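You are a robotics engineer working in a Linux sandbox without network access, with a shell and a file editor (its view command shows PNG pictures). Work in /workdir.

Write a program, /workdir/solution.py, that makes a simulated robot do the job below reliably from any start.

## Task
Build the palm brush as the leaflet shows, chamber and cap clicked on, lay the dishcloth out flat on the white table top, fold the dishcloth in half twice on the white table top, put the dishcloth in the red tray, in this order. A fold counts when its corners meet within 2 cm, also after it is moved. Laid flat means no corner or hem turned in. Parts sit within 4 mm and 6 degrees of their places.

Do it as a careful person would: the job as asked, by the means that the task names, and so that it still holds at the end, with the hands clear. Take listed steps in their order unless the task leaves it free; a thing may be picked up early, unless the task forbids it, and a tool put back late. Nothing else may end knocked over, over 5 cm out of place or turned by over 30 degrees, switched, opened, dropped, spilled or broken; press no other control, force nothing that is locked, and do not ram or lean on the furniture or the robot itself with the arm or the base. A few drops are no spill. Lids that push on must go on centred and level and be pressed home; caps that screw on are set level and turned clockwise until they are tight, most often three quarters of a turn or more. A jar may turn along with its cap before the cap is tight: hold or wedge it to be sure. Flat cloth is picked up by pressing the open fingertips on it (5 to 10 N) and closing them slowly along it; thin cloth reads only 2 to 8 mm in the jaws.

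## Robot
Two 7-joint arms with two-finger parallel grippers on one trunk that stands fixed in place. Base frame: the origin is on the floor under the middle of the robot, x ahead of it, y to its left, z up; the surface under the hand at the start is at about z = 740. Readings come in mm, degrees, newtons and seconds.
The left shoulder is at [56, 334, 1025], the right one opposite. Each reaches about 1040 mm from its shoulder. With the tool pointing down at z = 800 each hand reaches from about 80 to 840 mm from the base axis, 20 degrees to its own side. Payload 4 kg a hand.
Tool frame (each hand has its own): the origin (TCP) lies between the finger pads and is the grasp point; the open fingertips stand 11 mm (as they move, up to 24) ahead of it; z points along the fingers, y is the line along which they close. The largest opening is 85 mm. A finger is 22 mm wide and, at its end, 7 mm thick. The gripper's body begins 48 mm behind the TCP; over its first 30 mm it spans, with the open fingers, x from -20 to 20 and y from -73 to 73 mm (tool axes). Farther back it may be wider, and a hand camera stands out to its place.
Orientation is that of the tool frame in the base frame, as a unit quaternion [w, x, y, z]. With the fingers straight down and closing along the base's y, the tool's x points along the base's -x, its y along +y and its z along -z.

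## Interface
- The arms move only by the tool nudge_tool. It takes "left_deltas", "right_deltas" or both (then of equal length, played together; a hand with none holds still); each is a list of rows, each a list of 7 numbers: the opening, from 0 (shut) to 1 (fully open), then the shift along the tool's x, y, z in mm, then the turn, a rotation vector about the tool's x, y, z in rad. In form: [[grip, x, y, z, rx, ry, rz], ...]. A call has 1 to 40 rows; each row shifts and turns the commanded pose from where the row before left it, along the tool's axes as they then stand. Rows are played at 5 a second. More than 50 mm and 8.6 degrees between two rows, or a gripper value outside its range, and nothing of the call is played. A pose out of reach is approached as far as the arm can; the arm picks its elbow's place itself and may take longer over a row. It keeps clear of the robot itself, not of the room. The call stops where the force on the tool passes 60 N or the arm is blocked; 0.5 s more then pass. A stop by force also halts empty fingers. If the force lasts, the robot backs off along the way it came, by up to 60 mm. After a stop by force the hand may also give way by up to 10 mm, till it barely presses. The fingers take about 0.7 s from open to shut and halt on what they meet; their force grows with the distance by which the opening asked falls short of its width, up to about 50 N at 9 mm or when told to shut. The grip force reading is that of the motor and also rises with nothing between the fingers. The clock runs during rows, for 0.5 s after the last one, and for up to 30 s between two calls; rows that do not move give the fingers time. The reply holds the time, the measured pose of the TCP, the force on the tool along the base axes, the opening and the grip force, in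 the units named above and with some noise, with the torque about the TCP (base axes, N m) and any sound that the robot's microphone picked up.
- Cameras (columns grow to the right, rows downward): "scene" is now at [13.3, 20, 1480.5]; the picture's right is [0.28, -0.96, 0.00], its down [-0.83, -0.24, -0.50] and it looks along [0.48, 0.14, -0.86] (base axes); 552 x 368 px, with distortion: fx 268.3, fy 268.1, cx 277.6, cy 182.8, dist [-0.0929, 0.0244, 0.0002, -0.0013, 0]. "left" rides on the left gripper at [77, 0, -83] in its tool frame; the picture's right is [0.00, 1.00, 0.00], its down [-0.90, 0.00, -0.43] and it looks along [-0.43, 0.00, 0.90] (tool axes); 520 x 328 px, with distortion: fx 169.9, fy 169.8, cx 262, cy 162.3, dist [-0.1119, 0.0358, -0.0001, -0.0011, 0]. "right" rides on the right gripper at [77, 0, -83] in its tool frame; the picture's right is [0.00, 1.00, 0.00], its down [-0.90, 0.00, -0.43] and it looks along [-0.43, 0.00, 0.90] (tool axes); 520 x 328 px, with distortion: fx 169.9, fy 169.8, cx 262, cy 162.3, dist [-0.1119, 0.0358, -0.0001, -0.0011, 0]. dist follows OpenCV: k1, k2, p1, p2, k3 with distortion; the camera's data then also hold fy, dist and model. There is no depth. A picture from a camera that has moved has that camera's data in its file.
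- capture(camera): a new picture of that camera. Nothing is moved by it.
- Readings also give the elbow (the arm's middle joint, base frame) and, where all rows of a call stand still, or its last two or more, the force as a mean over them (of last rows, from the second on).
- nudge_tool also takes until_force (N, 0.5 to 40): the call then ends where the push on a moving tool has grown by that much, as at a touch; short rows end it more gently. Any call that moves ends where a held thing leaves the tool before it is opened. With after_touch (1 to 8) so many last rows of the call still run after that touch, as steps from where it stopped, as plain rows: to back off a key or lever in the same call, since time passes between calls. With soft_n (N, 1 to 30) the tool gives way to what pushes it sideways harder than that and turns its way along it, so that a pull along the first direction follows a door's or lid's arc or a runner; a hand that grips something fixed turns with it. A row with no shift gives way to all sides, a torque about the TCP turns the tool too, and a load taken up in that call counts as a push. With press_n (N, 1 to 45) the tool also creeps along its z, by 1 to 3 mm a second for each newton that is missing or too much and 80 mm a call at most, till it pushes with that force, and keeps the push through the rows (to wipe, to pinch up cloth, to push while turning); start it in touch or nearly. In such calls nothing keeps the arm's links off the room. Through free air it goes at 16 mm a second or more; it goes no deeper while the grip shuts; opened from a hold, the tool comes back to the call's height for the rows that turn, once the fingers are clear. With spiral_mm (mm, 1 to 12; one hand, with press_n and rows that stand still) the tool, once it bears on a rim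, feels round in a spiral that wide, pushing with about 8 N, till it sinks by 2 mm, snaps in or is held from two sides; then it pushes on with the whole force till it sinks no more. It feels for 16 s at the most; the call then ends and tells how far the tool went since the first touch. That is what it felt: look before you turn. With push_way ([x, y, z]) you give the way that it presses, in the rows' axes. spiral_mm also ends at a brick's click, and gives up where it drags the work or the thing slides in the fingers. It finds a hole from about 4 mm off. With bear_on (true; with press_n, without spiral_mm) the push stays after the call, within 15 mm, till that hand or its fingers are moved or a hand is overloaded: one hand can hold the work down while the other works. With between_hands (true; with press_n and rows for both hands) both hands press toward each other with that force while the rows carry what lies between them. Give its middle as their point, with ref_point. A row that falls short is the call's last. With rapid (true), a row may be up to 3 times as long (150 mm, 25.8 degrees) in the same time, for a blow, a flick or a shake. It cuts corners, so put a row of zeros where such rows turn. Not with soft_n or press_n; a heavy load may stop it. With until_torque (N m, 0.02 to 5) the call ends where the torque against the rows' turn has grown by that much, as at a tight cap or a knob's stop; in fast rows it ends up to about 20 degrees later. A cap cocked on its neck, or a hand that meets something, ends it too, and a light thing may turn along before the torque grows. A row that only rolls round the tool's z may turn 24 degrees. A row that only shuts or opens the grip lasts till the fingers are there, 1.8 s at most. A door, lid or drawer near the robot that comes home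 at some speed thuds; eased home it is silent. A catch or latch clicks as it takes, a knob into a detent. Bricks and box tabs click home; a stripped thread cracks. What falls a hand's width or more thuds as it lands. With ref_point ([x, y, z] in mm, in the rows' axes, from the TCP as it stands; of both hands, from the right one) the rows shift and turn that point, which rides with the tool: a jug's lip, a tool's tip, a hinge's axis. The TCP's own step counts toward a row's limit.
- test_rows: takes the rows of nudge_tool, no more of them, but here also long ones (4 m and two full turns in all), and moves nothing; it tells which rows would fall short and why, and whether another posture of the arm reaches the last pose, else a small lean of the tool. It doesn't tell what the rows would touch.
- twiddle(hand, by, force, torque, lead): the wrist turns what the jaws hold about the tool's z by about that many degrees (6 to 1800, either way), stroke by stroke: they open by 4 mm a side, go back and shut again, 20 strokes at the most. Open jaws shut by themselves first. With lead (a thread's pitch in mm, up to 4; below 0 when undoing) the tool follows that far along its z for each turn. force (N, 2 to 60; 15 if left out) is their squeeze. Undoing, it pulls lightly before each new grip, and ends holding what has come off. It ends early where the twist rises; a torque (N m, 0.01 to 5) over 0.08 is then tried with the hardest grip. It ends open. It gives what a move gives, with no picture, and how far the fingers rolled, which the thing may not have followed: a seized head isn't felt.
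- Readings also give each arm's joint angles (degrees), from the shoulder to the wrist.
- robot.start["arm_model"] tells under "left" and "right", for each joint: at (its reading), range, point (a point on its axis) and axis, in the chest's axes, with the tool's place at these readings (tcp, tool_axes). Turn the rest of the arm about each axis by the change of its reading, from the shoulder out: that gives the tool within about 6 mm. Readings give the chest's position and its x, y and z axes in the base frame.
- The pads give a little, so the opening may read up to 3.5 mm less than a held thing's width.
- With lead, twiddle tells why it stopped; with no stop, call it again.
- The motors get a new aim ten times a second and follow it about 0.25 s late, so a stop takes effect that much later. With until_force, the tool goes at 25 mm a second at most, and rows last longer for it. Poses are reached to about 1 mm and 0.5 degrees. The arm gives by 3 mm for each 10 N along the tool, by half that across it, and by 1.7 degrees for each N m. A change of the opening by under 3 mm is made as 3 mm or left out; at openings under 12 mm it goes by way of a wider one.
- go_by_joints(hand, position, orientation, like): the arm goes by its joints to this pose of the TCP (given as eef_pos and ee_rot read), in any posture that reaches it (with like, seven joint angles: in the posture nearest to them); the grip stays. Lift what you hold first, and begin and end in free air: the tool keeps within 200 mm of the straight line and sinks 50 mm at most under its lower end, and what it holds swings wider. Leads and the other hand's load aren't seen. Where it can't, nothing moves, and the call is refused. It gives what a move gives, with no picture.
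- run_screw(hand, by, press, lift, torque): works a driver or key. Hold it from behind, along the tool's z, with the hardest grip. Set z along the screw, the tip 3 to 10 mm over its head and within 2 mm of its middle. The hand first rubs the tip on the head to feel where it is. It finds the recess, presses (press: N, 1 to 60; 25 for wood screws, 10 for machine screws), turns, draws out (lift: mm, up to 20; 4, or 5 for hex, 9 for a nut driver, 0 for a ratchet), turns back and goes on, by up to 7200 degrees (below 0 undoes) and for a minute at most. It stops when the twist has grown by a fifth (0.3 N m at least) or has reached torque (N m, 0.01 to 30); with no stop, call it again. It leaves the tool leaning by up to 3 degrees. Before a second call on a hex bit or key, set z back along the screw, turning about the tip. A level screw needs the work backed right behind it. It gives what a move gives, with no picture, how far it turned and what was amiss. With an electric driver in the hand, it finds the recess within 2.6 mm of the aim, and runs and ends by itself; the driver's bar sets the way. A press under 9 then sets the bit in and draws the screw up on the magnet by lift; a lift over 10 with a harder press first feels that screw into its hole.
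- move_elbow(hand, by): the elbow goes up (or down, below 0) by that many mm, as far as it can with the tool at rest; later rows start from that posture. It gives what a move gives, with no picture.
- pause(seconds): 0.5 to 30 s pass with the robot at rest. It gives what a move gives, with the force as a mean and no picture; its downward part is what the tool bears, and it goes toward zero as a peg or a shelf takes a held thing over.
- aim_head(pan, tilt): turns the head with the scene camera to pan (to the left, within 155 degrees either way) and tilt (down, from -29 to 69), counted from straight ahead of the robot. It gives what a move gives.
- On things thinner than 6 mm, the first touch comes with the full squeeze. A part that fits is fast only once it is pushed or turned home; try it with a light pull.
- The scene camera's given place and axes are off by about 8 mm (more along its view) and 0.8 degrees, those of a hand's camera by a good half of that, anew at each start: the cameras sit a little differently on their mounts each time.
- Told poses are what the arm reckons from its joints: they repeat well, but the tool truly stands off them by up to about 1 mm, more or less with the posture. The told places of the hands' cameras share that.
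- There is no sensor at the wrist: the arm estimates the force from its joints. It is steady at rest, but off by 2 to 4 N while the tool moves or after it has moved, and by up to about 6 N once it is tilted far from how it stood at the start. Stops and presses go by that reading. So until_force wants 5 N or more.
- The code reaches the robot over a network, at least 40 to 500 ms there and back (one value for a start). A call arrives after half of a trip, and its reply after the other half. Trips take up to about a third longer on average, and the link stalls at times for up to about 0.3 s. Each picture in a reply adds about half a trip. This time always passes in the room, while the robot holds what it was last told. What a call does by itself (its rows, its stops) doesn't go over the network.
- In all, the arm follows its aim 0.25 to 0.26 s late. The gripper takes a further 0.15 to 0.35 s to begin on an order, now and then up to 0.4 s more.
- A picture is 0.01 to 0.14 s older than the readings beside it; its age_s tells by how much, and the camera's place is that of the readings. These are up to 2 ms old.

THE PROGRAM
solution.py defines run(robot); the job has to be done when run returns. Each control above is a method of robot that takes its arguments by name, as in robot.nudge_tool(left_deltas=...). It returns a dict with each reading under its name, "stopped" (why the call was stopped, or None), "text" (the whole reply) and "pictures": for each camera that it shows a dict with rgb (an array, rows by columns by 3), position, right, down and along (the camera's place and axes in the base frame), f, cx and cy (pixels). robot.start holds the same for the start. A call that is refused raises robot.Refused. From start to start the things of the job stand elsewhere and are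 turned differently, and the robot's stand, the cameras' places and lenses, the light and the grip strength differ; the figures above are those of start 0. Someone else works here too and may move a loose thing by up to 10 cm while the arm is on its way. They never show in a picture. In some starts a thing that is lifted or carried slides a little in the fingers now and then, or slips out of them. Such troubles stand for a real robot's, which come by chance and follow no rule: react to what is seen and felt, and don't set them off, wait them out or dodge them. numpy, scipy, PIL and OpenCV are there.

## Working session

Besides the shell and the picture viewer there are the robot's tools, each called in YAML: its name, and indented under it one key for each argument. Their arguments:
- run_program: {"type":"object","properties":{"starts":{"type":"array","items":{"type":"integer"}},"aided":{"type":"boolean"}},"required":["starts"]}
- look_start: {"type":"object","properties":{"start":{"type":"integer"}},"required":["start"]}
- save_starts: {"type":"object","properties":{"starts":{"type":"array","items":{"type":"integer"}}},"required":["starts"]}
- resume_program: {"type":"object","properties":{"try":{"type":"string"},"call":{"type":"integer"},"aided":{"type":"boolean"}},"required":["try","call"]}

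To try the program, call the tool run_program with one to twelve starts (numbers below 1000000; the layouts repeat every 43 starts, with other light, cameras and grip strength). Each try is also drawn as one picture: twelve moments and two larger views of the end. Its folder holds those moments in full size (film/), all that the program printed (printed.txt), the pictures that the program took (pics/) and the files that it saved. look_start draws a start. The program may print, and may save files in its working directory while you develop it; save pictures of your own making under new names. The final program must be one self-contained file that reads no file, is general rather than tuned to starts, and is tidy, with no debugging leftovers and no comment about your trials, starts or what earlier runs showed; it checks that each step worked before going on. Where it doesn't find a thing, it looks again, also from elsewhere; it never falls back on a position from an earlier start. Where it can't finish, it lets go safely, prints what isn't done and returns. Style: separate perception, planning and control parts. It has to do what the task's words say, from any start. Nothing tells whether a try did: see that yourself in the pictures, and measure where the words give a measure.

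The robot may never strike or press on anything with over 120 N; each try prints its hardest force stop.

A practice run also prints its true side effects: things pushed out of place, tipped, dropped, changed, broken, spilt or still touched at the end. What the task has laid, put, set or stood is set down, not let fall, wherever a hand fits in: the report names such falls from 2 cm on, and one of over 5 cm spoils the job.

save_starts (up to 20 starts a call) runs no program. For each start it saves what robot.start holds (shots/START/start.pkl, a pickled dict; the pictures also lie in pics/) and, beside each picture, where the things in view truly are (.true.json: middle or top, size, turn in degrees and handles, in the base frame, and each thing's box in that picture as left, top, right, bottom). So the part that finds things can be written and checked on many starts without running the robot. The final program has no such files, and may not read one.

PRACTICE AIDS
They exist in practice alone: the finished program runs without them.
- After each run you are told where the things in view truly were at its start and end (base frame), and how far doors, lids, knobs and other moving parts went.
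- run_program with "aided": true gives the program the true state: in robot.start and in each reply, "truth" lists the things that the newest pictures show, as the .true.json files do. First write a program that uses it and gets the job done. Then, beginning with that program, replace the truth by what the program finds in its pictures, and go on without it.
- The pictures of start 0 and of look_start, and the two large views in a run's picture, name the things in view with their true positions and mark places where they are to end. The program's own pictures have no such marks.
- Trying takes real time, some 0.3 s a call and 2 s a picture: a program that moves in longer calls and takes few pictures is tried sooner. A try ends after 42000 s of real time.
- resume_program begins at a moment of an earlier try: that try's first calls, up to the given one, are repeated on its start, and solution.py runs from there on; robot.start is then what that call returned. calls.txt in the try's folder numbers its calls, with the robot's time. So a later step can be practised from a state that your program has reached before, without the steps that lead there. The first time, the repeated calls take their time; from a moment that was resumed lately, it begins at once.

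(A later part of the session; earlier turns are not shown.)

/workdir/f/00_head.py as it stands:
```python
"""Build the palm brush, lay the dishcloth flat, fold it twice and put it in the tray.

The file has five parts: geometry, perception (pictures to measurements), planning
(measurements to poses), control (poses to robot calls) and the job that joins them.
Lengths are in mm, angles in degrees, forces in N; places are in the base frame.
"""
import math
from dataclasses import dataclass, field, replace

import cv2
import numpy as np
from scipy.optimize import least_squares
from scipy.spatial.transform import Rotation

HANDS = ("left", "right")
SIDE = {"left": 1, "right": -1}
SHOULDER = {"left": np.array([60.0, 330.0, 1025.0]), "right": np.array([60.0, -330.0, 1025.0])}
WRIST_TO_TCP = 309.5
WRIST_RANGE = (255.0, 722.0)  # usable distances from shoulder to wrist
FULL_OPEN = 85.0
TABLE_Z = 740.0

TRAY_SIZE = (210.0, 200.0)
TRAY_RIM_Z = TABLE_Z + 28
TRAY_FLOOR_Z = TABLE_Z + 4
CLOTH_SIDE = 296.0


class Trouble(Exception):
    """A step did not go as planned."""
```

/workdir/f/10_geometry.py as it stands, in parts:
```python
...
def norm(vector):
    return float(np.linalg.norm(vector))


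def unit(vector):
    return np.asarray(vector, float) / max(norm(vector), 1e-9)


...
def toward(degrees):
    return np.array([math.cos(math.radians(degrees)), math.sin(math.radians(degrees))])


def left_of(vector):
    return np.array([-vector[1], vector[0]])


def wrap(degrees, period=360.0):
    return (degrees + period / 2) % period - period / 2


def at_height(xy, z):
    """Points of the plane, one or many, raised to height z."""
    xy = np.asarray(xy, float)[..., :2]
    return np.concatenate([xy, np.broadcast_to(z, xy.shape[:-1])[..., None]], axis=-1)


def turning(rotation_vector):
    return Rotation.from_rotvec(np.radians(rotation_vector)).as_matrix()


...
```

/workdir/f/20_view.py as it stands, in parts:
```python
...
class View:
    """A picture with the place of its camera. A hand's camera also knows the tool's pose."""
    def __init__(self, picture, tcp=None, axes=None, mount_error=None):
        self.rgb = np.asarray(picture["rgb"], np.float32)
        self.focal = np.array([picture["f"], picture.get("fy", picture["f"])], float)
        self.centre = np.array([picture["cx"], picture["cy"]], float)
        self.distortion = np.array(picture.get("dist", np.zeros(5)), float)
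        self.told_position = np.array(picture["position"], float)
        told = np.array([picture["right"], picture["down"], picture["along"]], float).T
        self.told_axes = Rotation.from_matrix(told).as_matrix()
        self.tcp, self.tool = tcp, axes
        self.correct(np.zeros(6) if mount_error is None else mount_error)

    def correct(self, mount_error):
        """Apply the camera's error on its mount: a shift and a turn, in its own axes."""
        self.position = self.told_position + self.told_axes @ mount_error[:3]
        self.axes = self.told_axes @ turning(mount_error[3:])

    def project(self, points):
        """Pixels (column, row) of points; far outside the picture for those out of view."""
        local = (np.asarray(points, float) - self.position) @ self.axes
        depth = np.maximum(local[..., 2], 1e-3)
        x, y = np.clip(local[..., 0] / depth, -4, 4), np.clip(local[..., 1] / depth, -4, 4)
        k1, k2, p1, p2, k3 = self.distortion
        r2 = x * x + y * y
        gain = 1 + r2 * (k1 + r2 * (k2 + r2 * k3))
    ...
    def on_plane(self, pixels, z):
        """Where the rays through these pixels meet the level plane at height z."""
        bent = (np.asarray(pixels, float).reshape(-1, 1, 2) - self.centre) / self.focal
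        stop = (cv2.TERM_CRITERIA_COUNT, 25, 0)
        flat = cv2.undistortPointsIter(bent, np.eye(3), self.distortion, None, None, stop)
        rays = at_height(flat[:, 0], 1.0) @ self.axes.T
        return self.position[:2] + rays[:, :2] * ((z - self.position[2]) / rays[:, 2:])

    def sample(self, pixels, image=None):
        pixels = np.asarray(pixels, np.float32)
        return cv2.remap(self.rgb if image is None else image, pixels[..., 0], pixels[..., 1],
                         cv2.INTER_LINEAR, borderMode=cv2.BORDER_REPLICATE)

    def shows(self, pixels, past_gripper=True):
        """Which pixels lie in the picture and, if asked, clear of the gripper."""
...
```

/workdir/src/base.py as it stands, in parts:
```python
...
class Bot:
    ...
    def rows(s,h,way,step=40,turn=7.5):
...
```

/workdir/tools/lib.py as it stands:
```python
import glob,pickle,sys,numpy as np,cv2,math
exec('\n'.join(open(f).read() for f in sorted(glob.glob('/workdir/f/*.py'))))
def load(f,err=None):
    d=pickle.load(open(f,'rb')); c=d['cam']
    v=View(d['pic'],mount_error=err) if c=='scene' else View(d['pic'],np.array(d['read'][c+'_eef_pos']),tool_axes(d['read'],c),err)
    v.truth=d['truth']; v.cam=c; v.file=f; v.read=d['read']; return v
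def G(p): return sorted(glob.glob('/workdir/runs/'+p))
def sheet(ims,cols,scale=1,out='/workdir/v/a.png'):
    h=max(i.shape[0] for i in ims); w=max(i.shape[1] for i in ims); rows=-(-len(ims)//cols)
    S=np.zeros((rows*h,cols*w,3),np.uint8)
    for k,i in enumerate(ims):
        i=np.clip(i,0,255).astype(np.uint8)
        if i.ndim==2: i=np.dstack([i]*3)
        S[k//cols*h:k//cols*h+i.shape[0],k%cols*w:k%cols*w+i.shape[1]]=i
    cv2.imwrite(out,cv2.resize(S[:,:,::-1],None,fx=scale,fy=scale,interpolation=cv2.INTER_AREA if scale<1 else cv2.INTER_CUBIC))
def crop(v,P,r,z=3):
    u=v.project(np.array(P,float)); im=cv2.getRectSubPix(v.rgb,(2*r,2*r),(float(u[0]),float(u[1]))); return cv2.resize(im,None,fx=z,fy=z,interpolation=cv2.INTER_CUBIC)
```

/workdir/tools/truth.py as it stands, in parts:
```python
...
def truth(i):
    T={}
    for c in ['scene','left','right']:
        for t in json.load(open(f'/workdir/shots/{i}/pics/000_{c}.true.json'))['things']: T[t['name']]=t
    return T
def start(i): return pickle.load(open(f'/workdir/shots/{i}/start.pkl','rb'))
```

View /workdir/v/a.png

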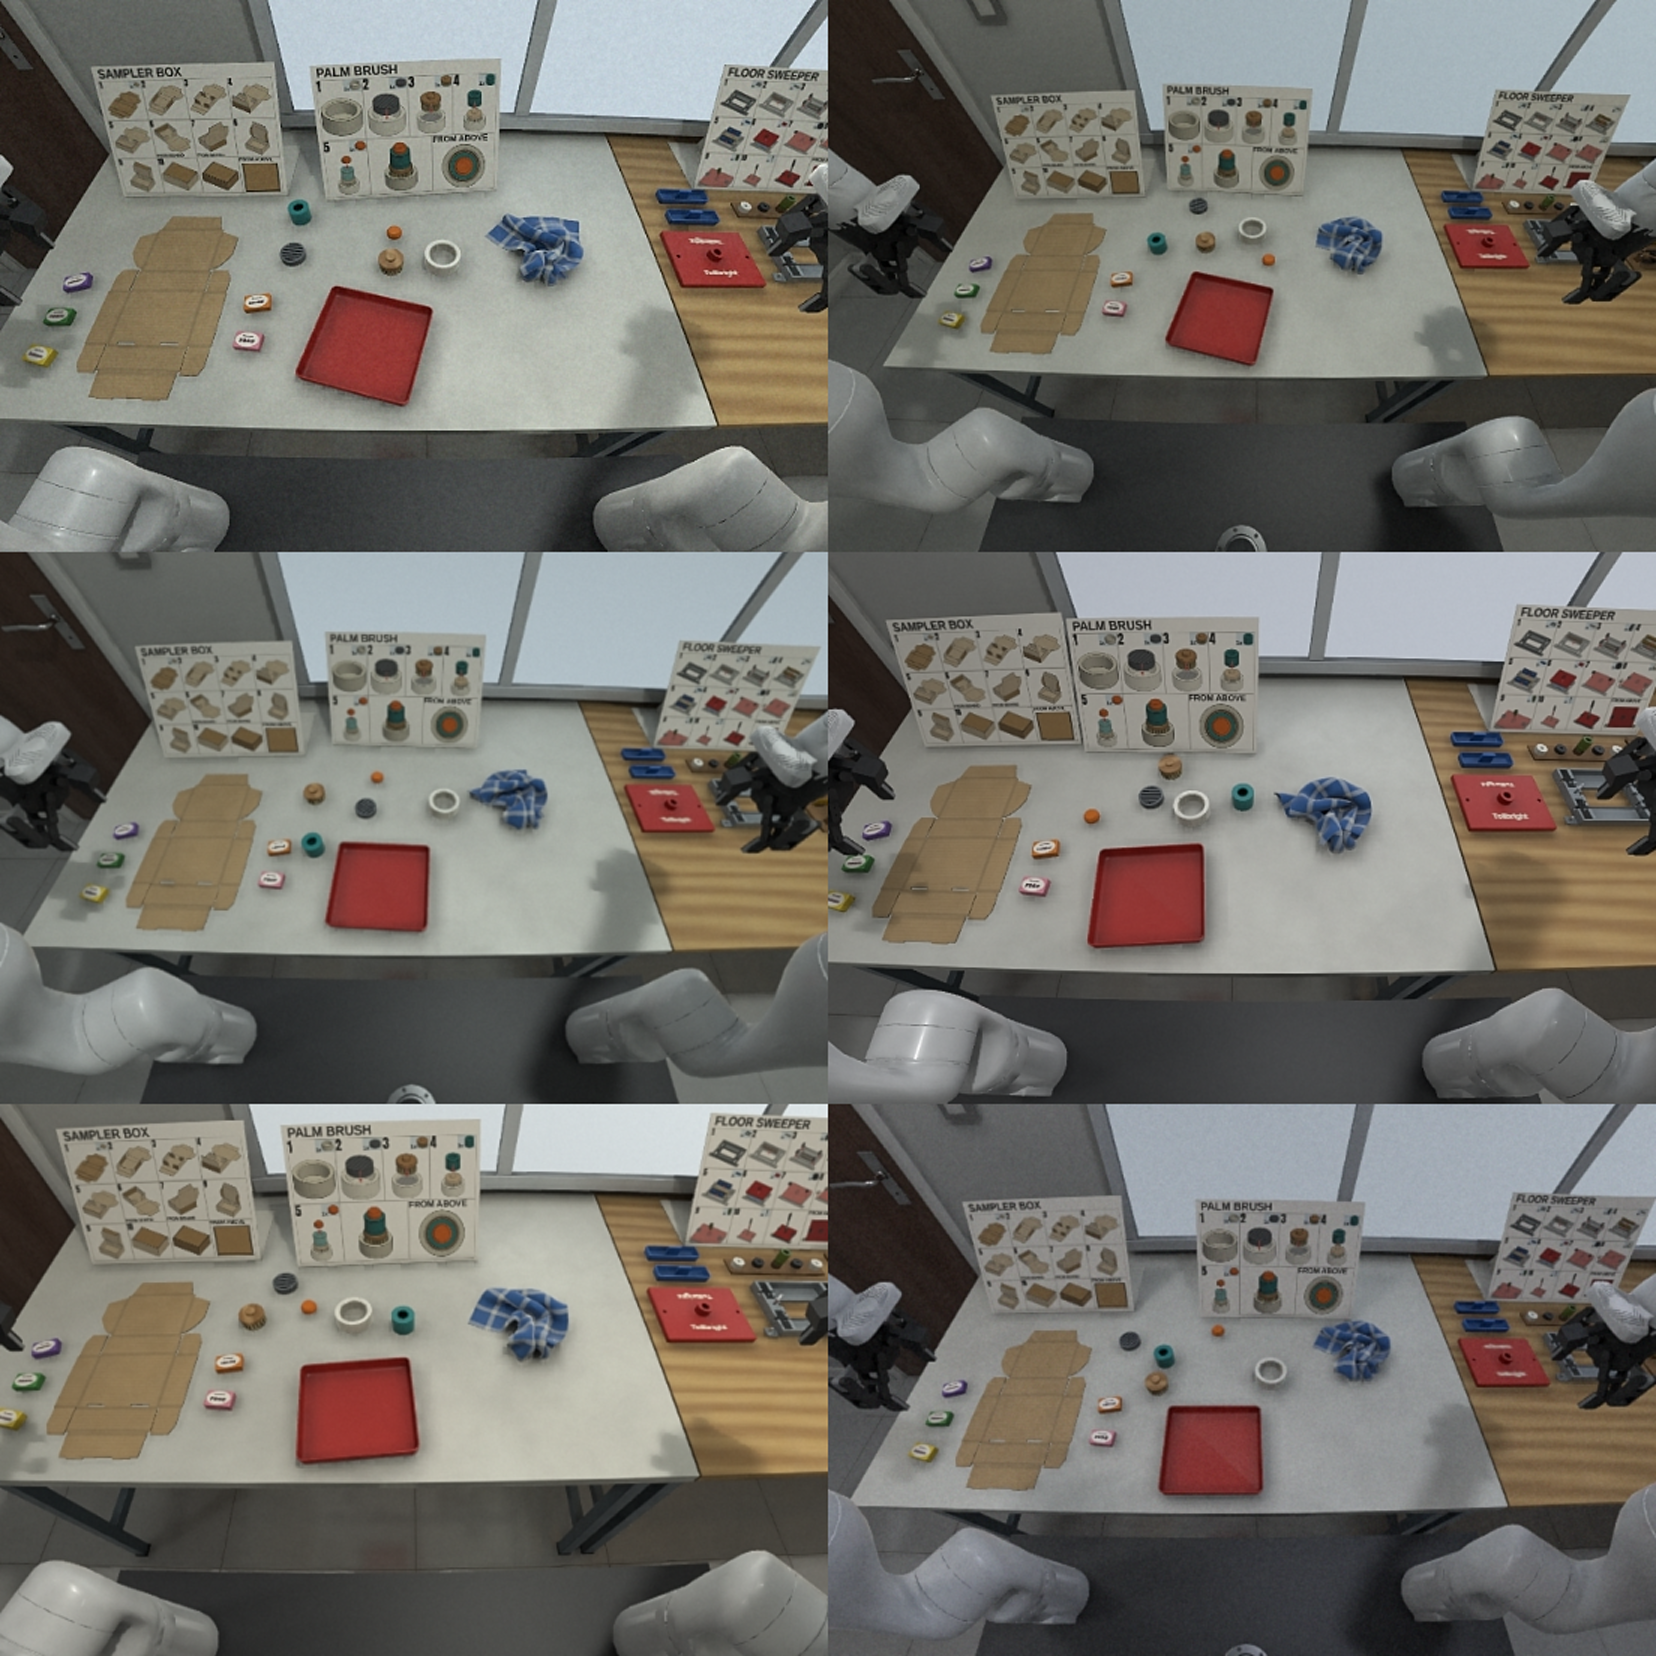

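View /workdir/v/b.png

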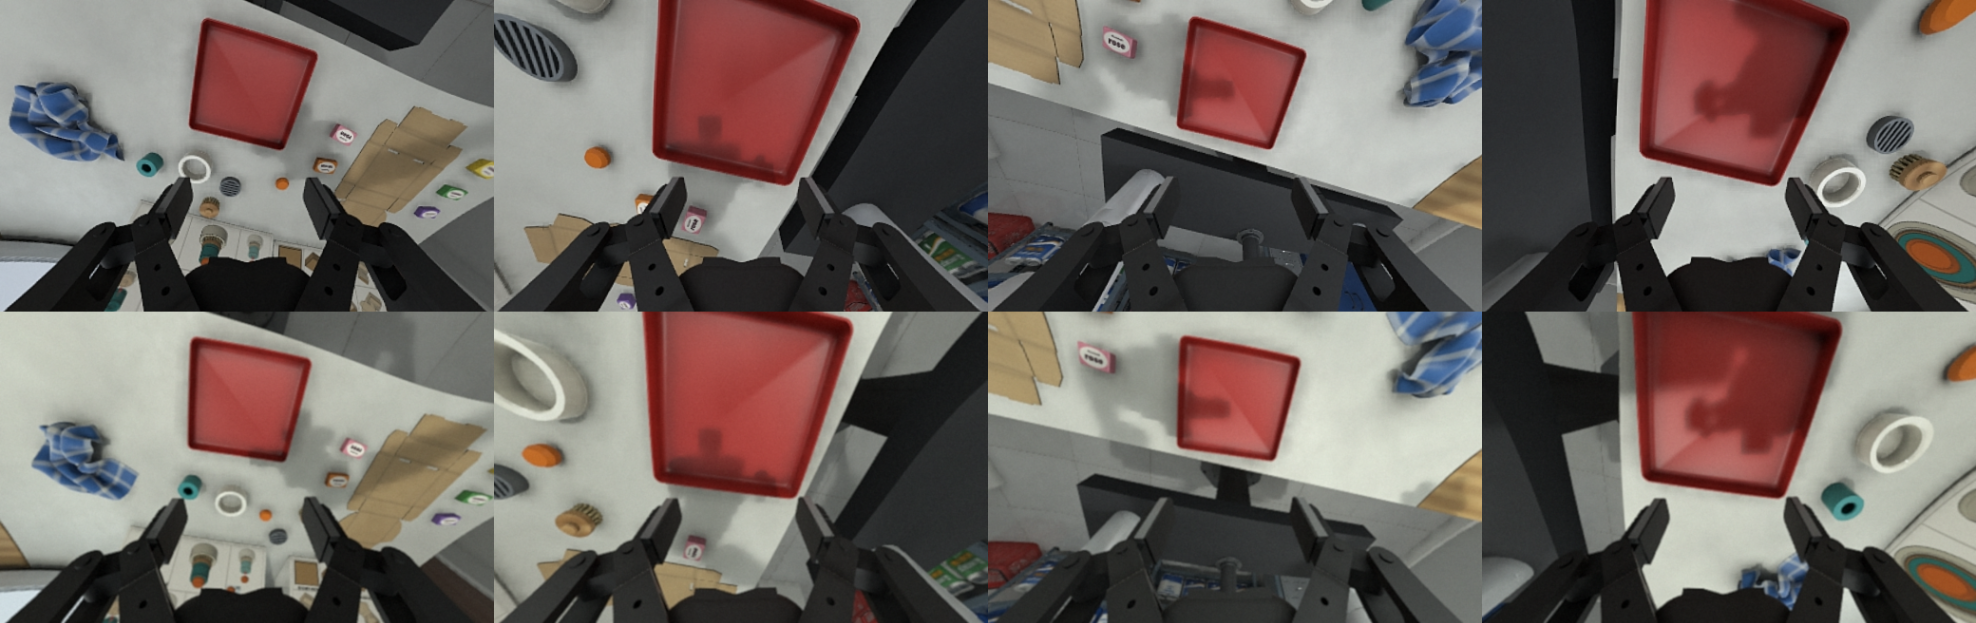

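```bash
cd /workdir && cat tools/truth.py; cat > /tmp/a.py <<'E'
exec(open('/workdir/tools/lib.py').read())
exec(open('/workdir/tools/truth.py').read())
t=truth(0); print(list(t))
for i in range(0,43,3):
    t=truth(i); print(i,t['white table top']['top'],[(k,x.get('centre'),x.get('size'),x.get('yaw'),x.get('tilt')) for k,x in t.items() if 'leaf' in k])
E
python /tmp/a.py
```

```text
import json,pickle
def truth(i):
    T={}
    for c in ['scene','left','right']:
        for t in json.load(open(f'/workdir/shots/{i}/pics/000_{c}.true.json'))['things']: T[t['name']]=t
    return T
def start(i): return pickle.load(open(f'/workdir/shots/{i}/start.pkl','rb'))
['drip dish', 'drain grid', 'bristle head', 'soap chamber', 'push cap', 'dishcloth', 'white table top', 'set tray', 'rose soap', 'sandal soap', 'sampler box right side', 'red tray', 'sampler box right front ear', 'sampler box right back ear', 'sampler box right lid wing', 'sampler box']
0 [660.0, 200.0, 740.0] []
3 [610.0, 100.0, 740.0] []
6 [710.0, 200.0, 740.0] []
9 [660.0, 150.0, 740.0] []
12 [610.0, 150.0, 740.0] [('brush leaflet', [868.0, 55.0, 873.0], [420.0, 193.0, 265.0], -98.0, 0)]
15 [610.0, 150.0, 740.0] [('brush leaflet', [868.0, 13.0, 873.0], [420.0, 193.0, 265.0], -79.0, 0)]
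18 [610.0, 150.0, 740.0] []
21 [610.0, 150.0, 740.0] []
24 [660.0, 150.0, 740.0] []
27 [610.0, 150.0, 740.0] []
30 [610.0, 150.0, 740.0] []
33 [660.0, 150.0, 740.0] []
36 [610.0, 150.0, 740.0] [('brush leaflet', [885.0, -17.0, 873.0], [420.0, 193.0, 265.0], -82.0, 0)]
39 [610.0, 200.0, 740.0] []
42 [610.0, 100.0, 740.0] [('brush leaflet', [840.0, -64.0, 873.0], [420.0, 193.0, 265.0], -105.0, 0)]
```

```bash
cd /workdir && cat > /tmp/a.py <<'E'
exec(open('/workdir/tools/lib.py').read())
ims=[]
for f in G('058_*/*over*')[:4]:
    v=load(f); xs=np.arange(1050,180,-3.); ys=np.arange(600,-700,-3.)
    P=np.stack([*np.meshgrid(xs,ys,indexing='ij'),np.full((len(xs),len(ys)),740.)],-1)
    im=v.sample(v.project(P)); s=cv2.GaussianBlur(im,(0,0),1)
    L=np.log(s+8); t=np.median(L[(P[...,0]>330)&(P[...,0]<700)&(abs(P[...,1])<400)],0); L=L-t
    a=L[...,0]-L[...,1]; b=L[...,2]-L[...,1]
    ims+=[im,np.dstack([128+a*800,128+L[...,1]*150,128+b*800])]
    print(f,[ (k,x.get('centre'),x.get('yaw')) for k,x in v.truth.items() if 'leaf' in k])
sheet(ims,4,1.1)
E
python /tmp/a.py
```

```text
/workdir/runs/058_start14/v001_over_scene.pkl []
/workdir/runs/058_start24/v001_over_scene.pkl []
/workdir/runs/058_start4/v001_over_scene.pkl []
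/workdir/runs/058_start5/v001_over_scene.pkl []
```

View /workdir/v/a.png

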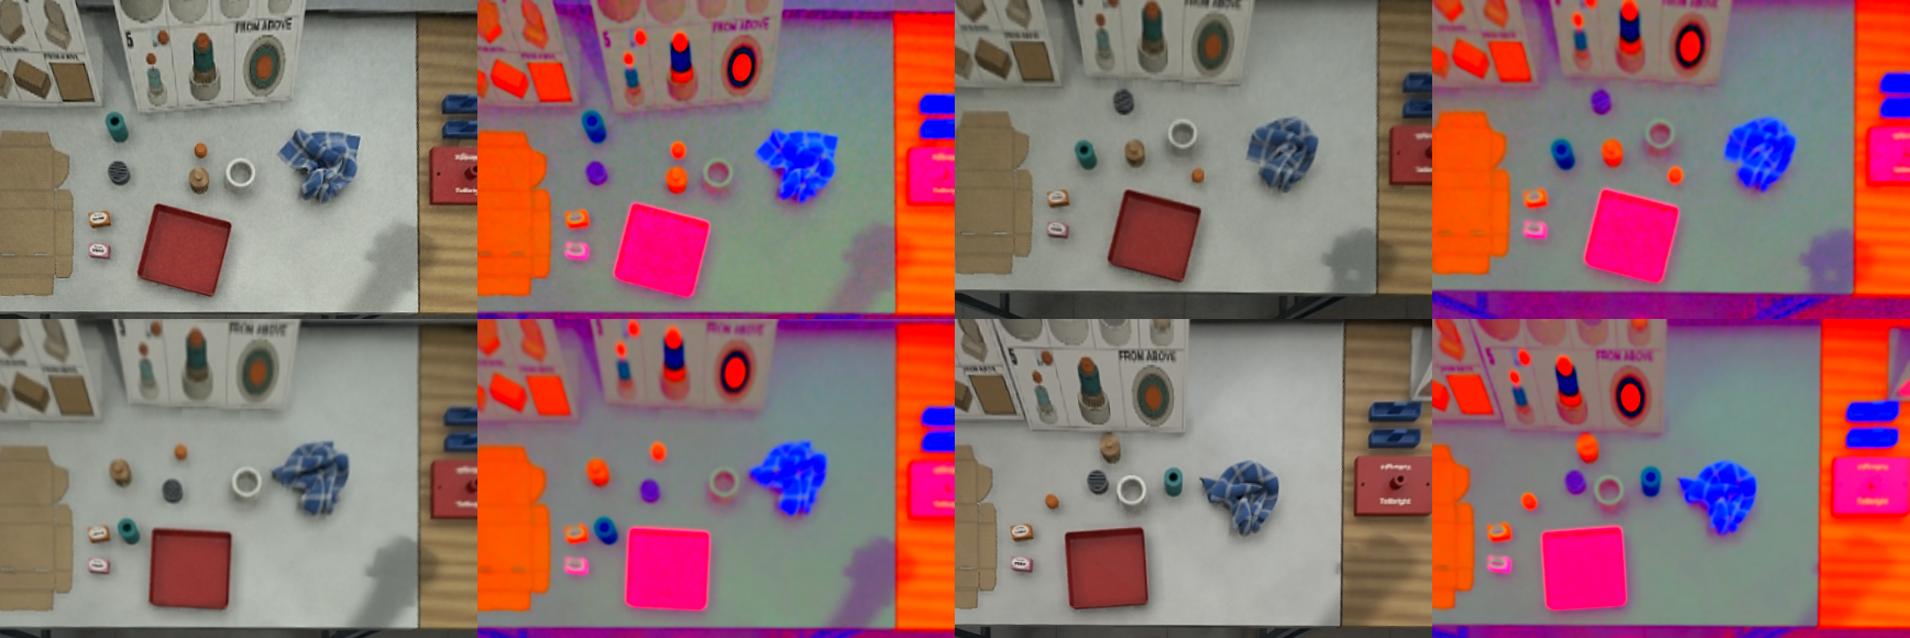

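```bash
cd /workdir && cat > /tmp/a.py <<'E'
exec(open('/workdir/tools/lib.py').read())
exec(open('/workdir/tools/truth.py').read())
def tints(v):
    L=np.log(cv2.GaussianBlur(v.rgb,(0,0),0.7)+4)
    F=np.dstack([L[...,0]-L[...,1],L[...,2]-L[...,1],L[...,1]])
    P=at_height(np.stack(np.meshgrid(np.arange(320,800,12.),np.arange(-420,500,12.)),-1),740); u=v.project(P)
    s=v.sample(u,F)[v.shows(u)]; s=s[np.abs(s[:,:2]).max(1)<.25]; s=s[s[:,2]>np.median(s[:,2])]
    return F-np.median(s,0), np.median(s,0)
R={}; W=[]
for i in range(50):
    v=View(start(i)['pictures']['scene']); t=truth(i); F,w=tints(v); W.append(w)
    for n in ('drip dish','drain grid','bristle head','soap chamber','push cap','red tray','sandal soap','rose soap','sampler box','dishcloth'):
        if n not in t: continue
        c=np.array(t[n]['centre']); u=v.project(c); U=(u+np.stack(np.meshgrid(np.arange(-5,6),np.arange(-5,6)),-1)).astype(np.float32)
        s=v.sample(U,F).reshape(-1,3); k=np.argsort(-np.hypot(s[:,0],s[:,1]))[:25]
        R.setdefault(n,[]).append(np.median(s[k],0))
np.set_printoptions(precision=2,suppress=True)
print('white',np.percentile(W,[0,50,100],axis=0).T)
for n,x in R.items(): print(n,len(x),np.percentile(x,[15,50,85],axis=0).T.tolist().__repr__()[:0],*np.percentile(x,[15,50,85],axis=0).T)
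E
python /tmp/a.py
```

```text
white [[-0.09 -0.02  0.03]
 [-0.1  -0.03  0.03]
 [ 4.98  5.14  5.39]]
drip dish 50  [0.02 0.02 0.03] [-0.06 -0.05 -0.03] [-0.77 -0.55 -0.41]
drain grid 50  [-0.05 -0.04 -0.04] [0.06 0.07 0.08] [-1.01 -0.95 -0.89]
bristle head 50  [0.24 0.26 0.27] [-0.36 -0.34 -0.32] [-0.83 -0.63 -0.54]
soap chamber 50  [-1.15 -0.92 -0.7 ] [0.02 0.04 0.05] [-1.5  -1.18 -0.78]
push cap 50  [0.53 0.56 0.58] [-0.73 -0.64 -0.58] [-0.75 -0.63 -0.57]
red tray 47  [0.96 0.99 1.03] [-0.02 -0.01  0.  ] [-1.2  -1.14 -1.06]
sandal soap 50  [0.28 0.36 0.41] [-0.42 -0.35 -0.25] [-0.93 -0.77 -0.43]
rose soap 50  [0.22 0.29 0.32] [0.05 0.07 0.08] [-0.7  -0.52 -0.25]
sampler box 15  [0.16 0.17 0.17] [-0.27 -0.26 -0.25] [-0.64 -0.48 -0.32]
dishcloth 50  [-0.43 -0.36 -0.27] [0.36 0.42 0.48] [-1.43 -1.09 -0.78]
```

```bash
cd /workdir && python - <<'E'
s=open('f/20_view.py').read()
s=s.replace('''        self.correct(np.zeros(6) if mount_error is None else mount_error)
''','''        self.correct(np.zeros(6) if mount_error is None else mount_error)
        self.tints = self._tints()

    def _tints(self):
        """Per pixel: red and blue against green, and lightness; logarithms, 0 on the table."""
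        red, green, blue = np.moveaxis(np.log(cv2.GaussianBlur(self.rgb, (0, 0), 0.7) + 4), -1, 0)
        tints = np.dstack([red - green, blue - green, green])
        pixels = self.project(at_height(grid_of(*WORK_AREA, 12.0), TABLE_Z))
        table = self.sample(pixels, tints)[self.shows(pixels)]
        table = table[np.abs(table[:, :2]).max(axis=1) < 0.22]
        if len(table) < 10:
            return tints - [0, 0, np.percentile(green, 90)]
        return tints - np.median(table[table[:, 2] >= np.median(table[:, 2])], axis=0)
''')
s+='''

class TopView:
    """A picture redrawn as a map of the level plane at height z."""

    def __init__(self, view, z, low, high, cell):
        self.cell = cell
        self.places = grid_of(low, high, cell)
        pixels = view.project(at_height(self.places, z))
        self.seen = view.shows(pixels)
        self.tints = view.sample(pixels, view.tints)
        self.red, self.blue, self.light = np.moveaxis(self.tints, -1, 0)

    def place(self, cells):
        """Places of cells given in OpenCV's order."""
        return self.places[0, 0] + np.asarray(cells, float)[..., ::-1] * self.cell

    def ring_mean(self, values, inner, outer):
        """For each cell, the mean of the values from inner to outer mm around it."""
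        count = int(outer / self.cell) + 1
        radii = np.linalg.norm(grid_of([-count] * 2, [count + 1] * 2, 1), axis=-1) * self.cell
        ring = ((radii >= inner) & (radii <= outer)).astype(np.float32)
        seen = self.seen.astype(np.float32)
        weight = np.maximum(cv2.filter2D(seen, -1, ring), 0.7 * ring.sum())
        return cv2.filter2D(values.astype(np.float32) * seen, -1, ring) / weight

    def patches(self, mask):
        """The connected patches of a mask, largest first."""
        count, labels, stats, _ = cv2.connectedComponentsWithStats(mask.astype(np.uint8))
        order = 1 + np.argsort(-stats[1:, cv2.CC_STAT_AREA])
        return [labels == label for label in order[:8]]

    def shape(self, operation, mask, size):
        """Open, close, grow or shrink a mask with a disc of this diameter."""
        cells = 2 * int(size / self.cell / 2) + 1
        disc = cv2.getStructuringElement(cv2.MORPH_ELLIPSE, (cells, cells))
        return cv2.morphologyEx(mask.astype(np.uint8), operation, disc).astype(bool)


def ramp(values, low, high):
    """0 at low, 1 at high, and level beyond them."""
    return np.clip((values - low) / (high - low), 0, 1)


def find_edges(view, image, points, outward, reach):
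    """Along outward through each point: the pixel where the image falls most, and by how much."""
    offsets = np.linspace(-reach, reach, 49)
    pixels = view.project(points[:, None] + offsets[None, :, None] * outward[:, None])
    profiles = cv2.GaussianBlur(view.sample(pixels, image.astype(np.float32)), (9, 1), 1.5)
    falls = profiles[:, :-2] - profiles[:, 2:]
    peaks = np.maximum(falls - 0.6 * falls.max(axis=1, keepdims=True), 0)
    peaks *= np.abs(np.arange(47) - falls.argmax(axis=1)[:, None]) < 12
    steps = (peaks * offsets[1:-1]).sum(axis=1) / np.maximum(peaks.sum(axis=1), 1e-9)
    contrast = np.where(peaks > 0, falls, 0).sum(axis=1) * view.shows(pixels).all(axis=1) / 2
    return view.project(points + steps[:, None] * outward), contrast
'''
open('f/20_view.py','w').write(s)
s=open('f/10_geometry.py').read()
s=s.replace('''def turning(''','''def grid_of(low, high, cell):
    """Evenly spaced points of a rectangle, x along the rows."""
    return np.stack(np.meshgrid(np.arange(low[0], high[0], cell), np.arange(low[1], high[1], cell),
                                indexing="ij"), axis=-1).astype(float)


def turning(''')
open('f/10_geometry.py','w').write(s)
s=open('f/00_head.py').read()
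s=s.replace('''TABLE_Z = 740.0
''','''TABLE_Z = 740.0
WORK_AREA = ((260.0, -520.0), (840.0, 520.0))
''')
open('f/00_head.py','w').write(s)
E
cat > f/25_tray.py <<'E'
@dataclass(frozen=True)
class Tray:
    centre: np.ndarray
    yaw: float  # of its longer sides

    @property
    def axes(self):
        return np.array([toward(self.yaw), toward(self.yaw + 90)])

    @property
    def corners(self):
        signs = np.array([[1, 1], [-1, 1], [-1, -1], [1, -1]])
        return self.centre + signs * np.array(TRAY_SIZE) / 2 @ self.axes

    def rim(self):
        """Points along the outside of the rim, and the way out at each."""
        points, outward = [], []
        for a, b in zip(self.corners, np.roll(self.corners, -1, axis=0)):
            points += list(np.linspace(a, b, 21)[2:-2])
            outward += [-left_of(unit(b - a))] * 17
        return at_height(points, TRAY_RIM_Z), at_height(outward, 0.0)


def find_tray(view):
    """The tray as roughly as one picture from afar tells, or None."""
    top = TopView(view, TRAY_RIM_Z - 6, (150, -450), (800, 500), 3.0)
    for patch in top.patches((top.red > 0.6) & (top.blue > -0.3) & top.seen):
        centre, size, angle = cv2.minAreaRect(cv2.findNonZero(patch.astype(np.uint8)))
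        if all(abs(side * top.cell - np.mean(TRAY_SIZE)) < 30 for side in size):
            return Tray(top.place(centre), 90 - angle)
    return None


def fit_tray(views, rough, calibrate=False):
    """Fit the tray's rim to pictures of one camera and, if asked, that camera's mount error.

    Returns the tray, the mount error and the typical misfit in mm.
    """
    def rim_pixels(tray, reach):
        found = [find_edges(view, view.tints[..., 0], *tray.rim(), reach) for view in views]
        return [(pixels[contrast > 0.3], contrast > 0.3) for pixels, contrast in found]

    def misfits(guess, edges):
        points, outward = Tray(guess[:2], guess[2]).rim()
        parts = [guess[3:4] * 0.3, guess[4:7] * 0.15, guess[7:] * 1.5]
        for view, (pixels, good) in zip(views, edges):
            if calibrate:
                view.correct(guess[4:])
            if good.any():
                off = ((view.on_plane(pixels, TRAY_RIM_Z) - points[good, :2]) * outward[good, :2]).sum(1)
                parts.append(off - guess[3] * (view.position[2] - TRAY_RIM_Z) / view.focal[0])
        return np.concatenate(parts)

    results = []
    for quarter in (0, 90):
        guess = np.array([*rough.centre, rough.yaw + quarter, *np.zeros(7)])
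        for reach in (28.0, 10.0, 7.0):
            misfits(guess, [])
            for view in views if calibrate else []:
                view.correct(guess[4:])
            edges = rim_pixels(Tray(guess[:2], guess[2]), reach)
            guess = least_squares(misfits, guess, args=(edges,), loss="soft_l1", f_scale=0.5,
                                  max_nfev=15).x
        left = np.abs(misfits(guess, edges)[7:])
        misfit = float(np.percentile(left, 85)) if len(left) > 35 * len(views) else math.inf
        results.append((Tray(guess[:2], guess[2]), guess[4:], misfit))
    return min(results, key=lambda result: result[2])
E
cat > /tmp/a.py <<'E'
exec(open('/workdir/tools/lib.py').read())
import time,os
np.set_printoptions(precision=2,suppress=True)
CAL={}
for d in G('058_*'):
    o=load(glob.glob(d+'/*over*')[0]); r=find_tray(o); t=o.truth['red tray']
    print(d[-8:],t['centre'],t['yaw'],r.centre-t['centre'][:2],round(wrap(r.yaw-t['yaw'],90),1))
    for h in HANDS:
        V=[load(f) for f in sorted(glob.glob(d+f'/*tray_{h}.pkl'))]
        if len(V)<4: continue
        t0=time.time(); T,e,m=fit_tray(V,r,True); t=V[0].truth['red tray']; CAL[os.path.basename(d),h]=e
        print('   ',h,T.centre-t['centre'][:2],round(wrap(T.yaw-t['yaw'],180),1),e,round(m,2),round(time.time()-t0,1))
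pickle.dump(CAL,open('/workdir/v/cal.pkl','wb'))
E
python /tmp/a.py
```

```text
_start14 [368.0, 86.0, 754.0] -104.0 [-9.08  9.75] -0.5
    left [-4.13 -8.22] 89.7 [-0.57  5.89 -2.87 -0.09  0.73  0.12] 0.26 0.2
    right [-1.33  1.5 ] 0.3 [ 0.73 -3.02  0.1   0.04  0.6  -0.02] 0.44 0.3
_start24 [400.0, 53.0, 754.0] -104.0 [-3.82  3.21] -0.0
    left [-0.99 -0.51] 0.2 [ 0.87  1.22 14.96 -0.47 -0.07  0.07] 0.42 0.2
    right [-0.32  0.47] 0.8 [ 1.93  1.56 -6.51 -0.17  0.95  0.05] 0.45 0.2
8_start4 [358.0, 70.0, 754.0] -93.0 [ 1.63 10.34] 0.4
    left [-1.06 -8.12] -89.7 [  2.75   1.42 -20.68  -0.77  -0.53  -0.14] 0.28 0.3
    right [-0.09 10.57] -89.6 [-0.32  3.96 -0.25 -0.34  0.34  0.07] 0.34 0.2
8_start5 [354.0, 182.0, 754.0] -86.0 [ 6.79 -0.35] -0.2
    left [ 0.77 -0.13] -0.2 [-0.14  3.78 -2.25 -0.57  0.26  0.05] 0.33 0.3
    right [-2.21  8.89] 89.9 [ 0.56 -0.7   2.56 -0.27  0.01  0.04] 0.29 0.3
8_start6 [446.0, 104.0, 754.0] -85.0 [2.63 5.66] 0.7
    left [ 0.35 10.36] -89.5 [ 3.45  0.61 -5.12 -0.28  0.55  0.22] 0.27 0.3
    right [ 0.6  -0.15] -0.0 [-2.12  2.13 -8.01 -0.58  0.13  0.11] 0.44 0.3
8_start7 [343.0, 69.0, 754.0] -90.0 [-8.5  0. ] 0.0
    left [-1.73 -0.39] -0.6 [-0.41 -3.09  4.1  -0.63 -0.04 -0.08] 0.44 0.2
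    right [-1.52  0.35] 0.3 [ 0.3  -5.59  1.91 -0.55  0.52  0.14] 0.39 0.2
8_start8 [344.0, 89.0, 754.0] -94.0 [-10.81  -3.09] 0.8
    left [-2.13 -7.5 ] -89.4 [ 2.07  0.97  2.5  -0.34  0.19  0.08] 0.28 0.2
    right [0.34 0.81] 0.8 [ 0.89  0.36  1.35 -0.61 -0.08  0.01] 0.42 0.2
8_start9 [396.0, 110.0, 754.0] -90.0 [ 6.72 -7.32] -1.3
    left [ -0.33 -10.47] 89.9 [ 0.66  5.11  1.51 -0.61  0.27  0.06] 0.26 0.2
```

```bash
cd /workdir && cat > /tmp/a.py <<'E'
exec(open('/workdir/tools/lib.py').read())
ims=[]
for f in G('058_start[65]/*tray_right*'):
    v=load(f); t=v.truth['red tray']; T=Tray(np.array(t['centre'][:2]),t['yaw'])
    g=grid_of([-130,-130],[130,130],0.6); P=at_height(T.centre+g@T.axes,768); im=v.sample(v.project(P)).copy()
    px,c=find_edges(v,v.tints[...,0],*T.rim(),12); q=((v.on_plane(px,768)-T.centre)@T.axes.T+130)/0.6
    for (a,b),k in zip(q,c):
        if k>.3: cv2.circle(im,(int(b),int(a)),2,(0,255,0),-1)
    cv2.rectangle(im,(int(30/.6),int(25/.6)),(int(230/.6),int(235/.6)),(255,255,0),1)
    ims.append(im)
sheet(ims,4,1.1)
E
python /tmp/a.py
```

```text
(no output)
```

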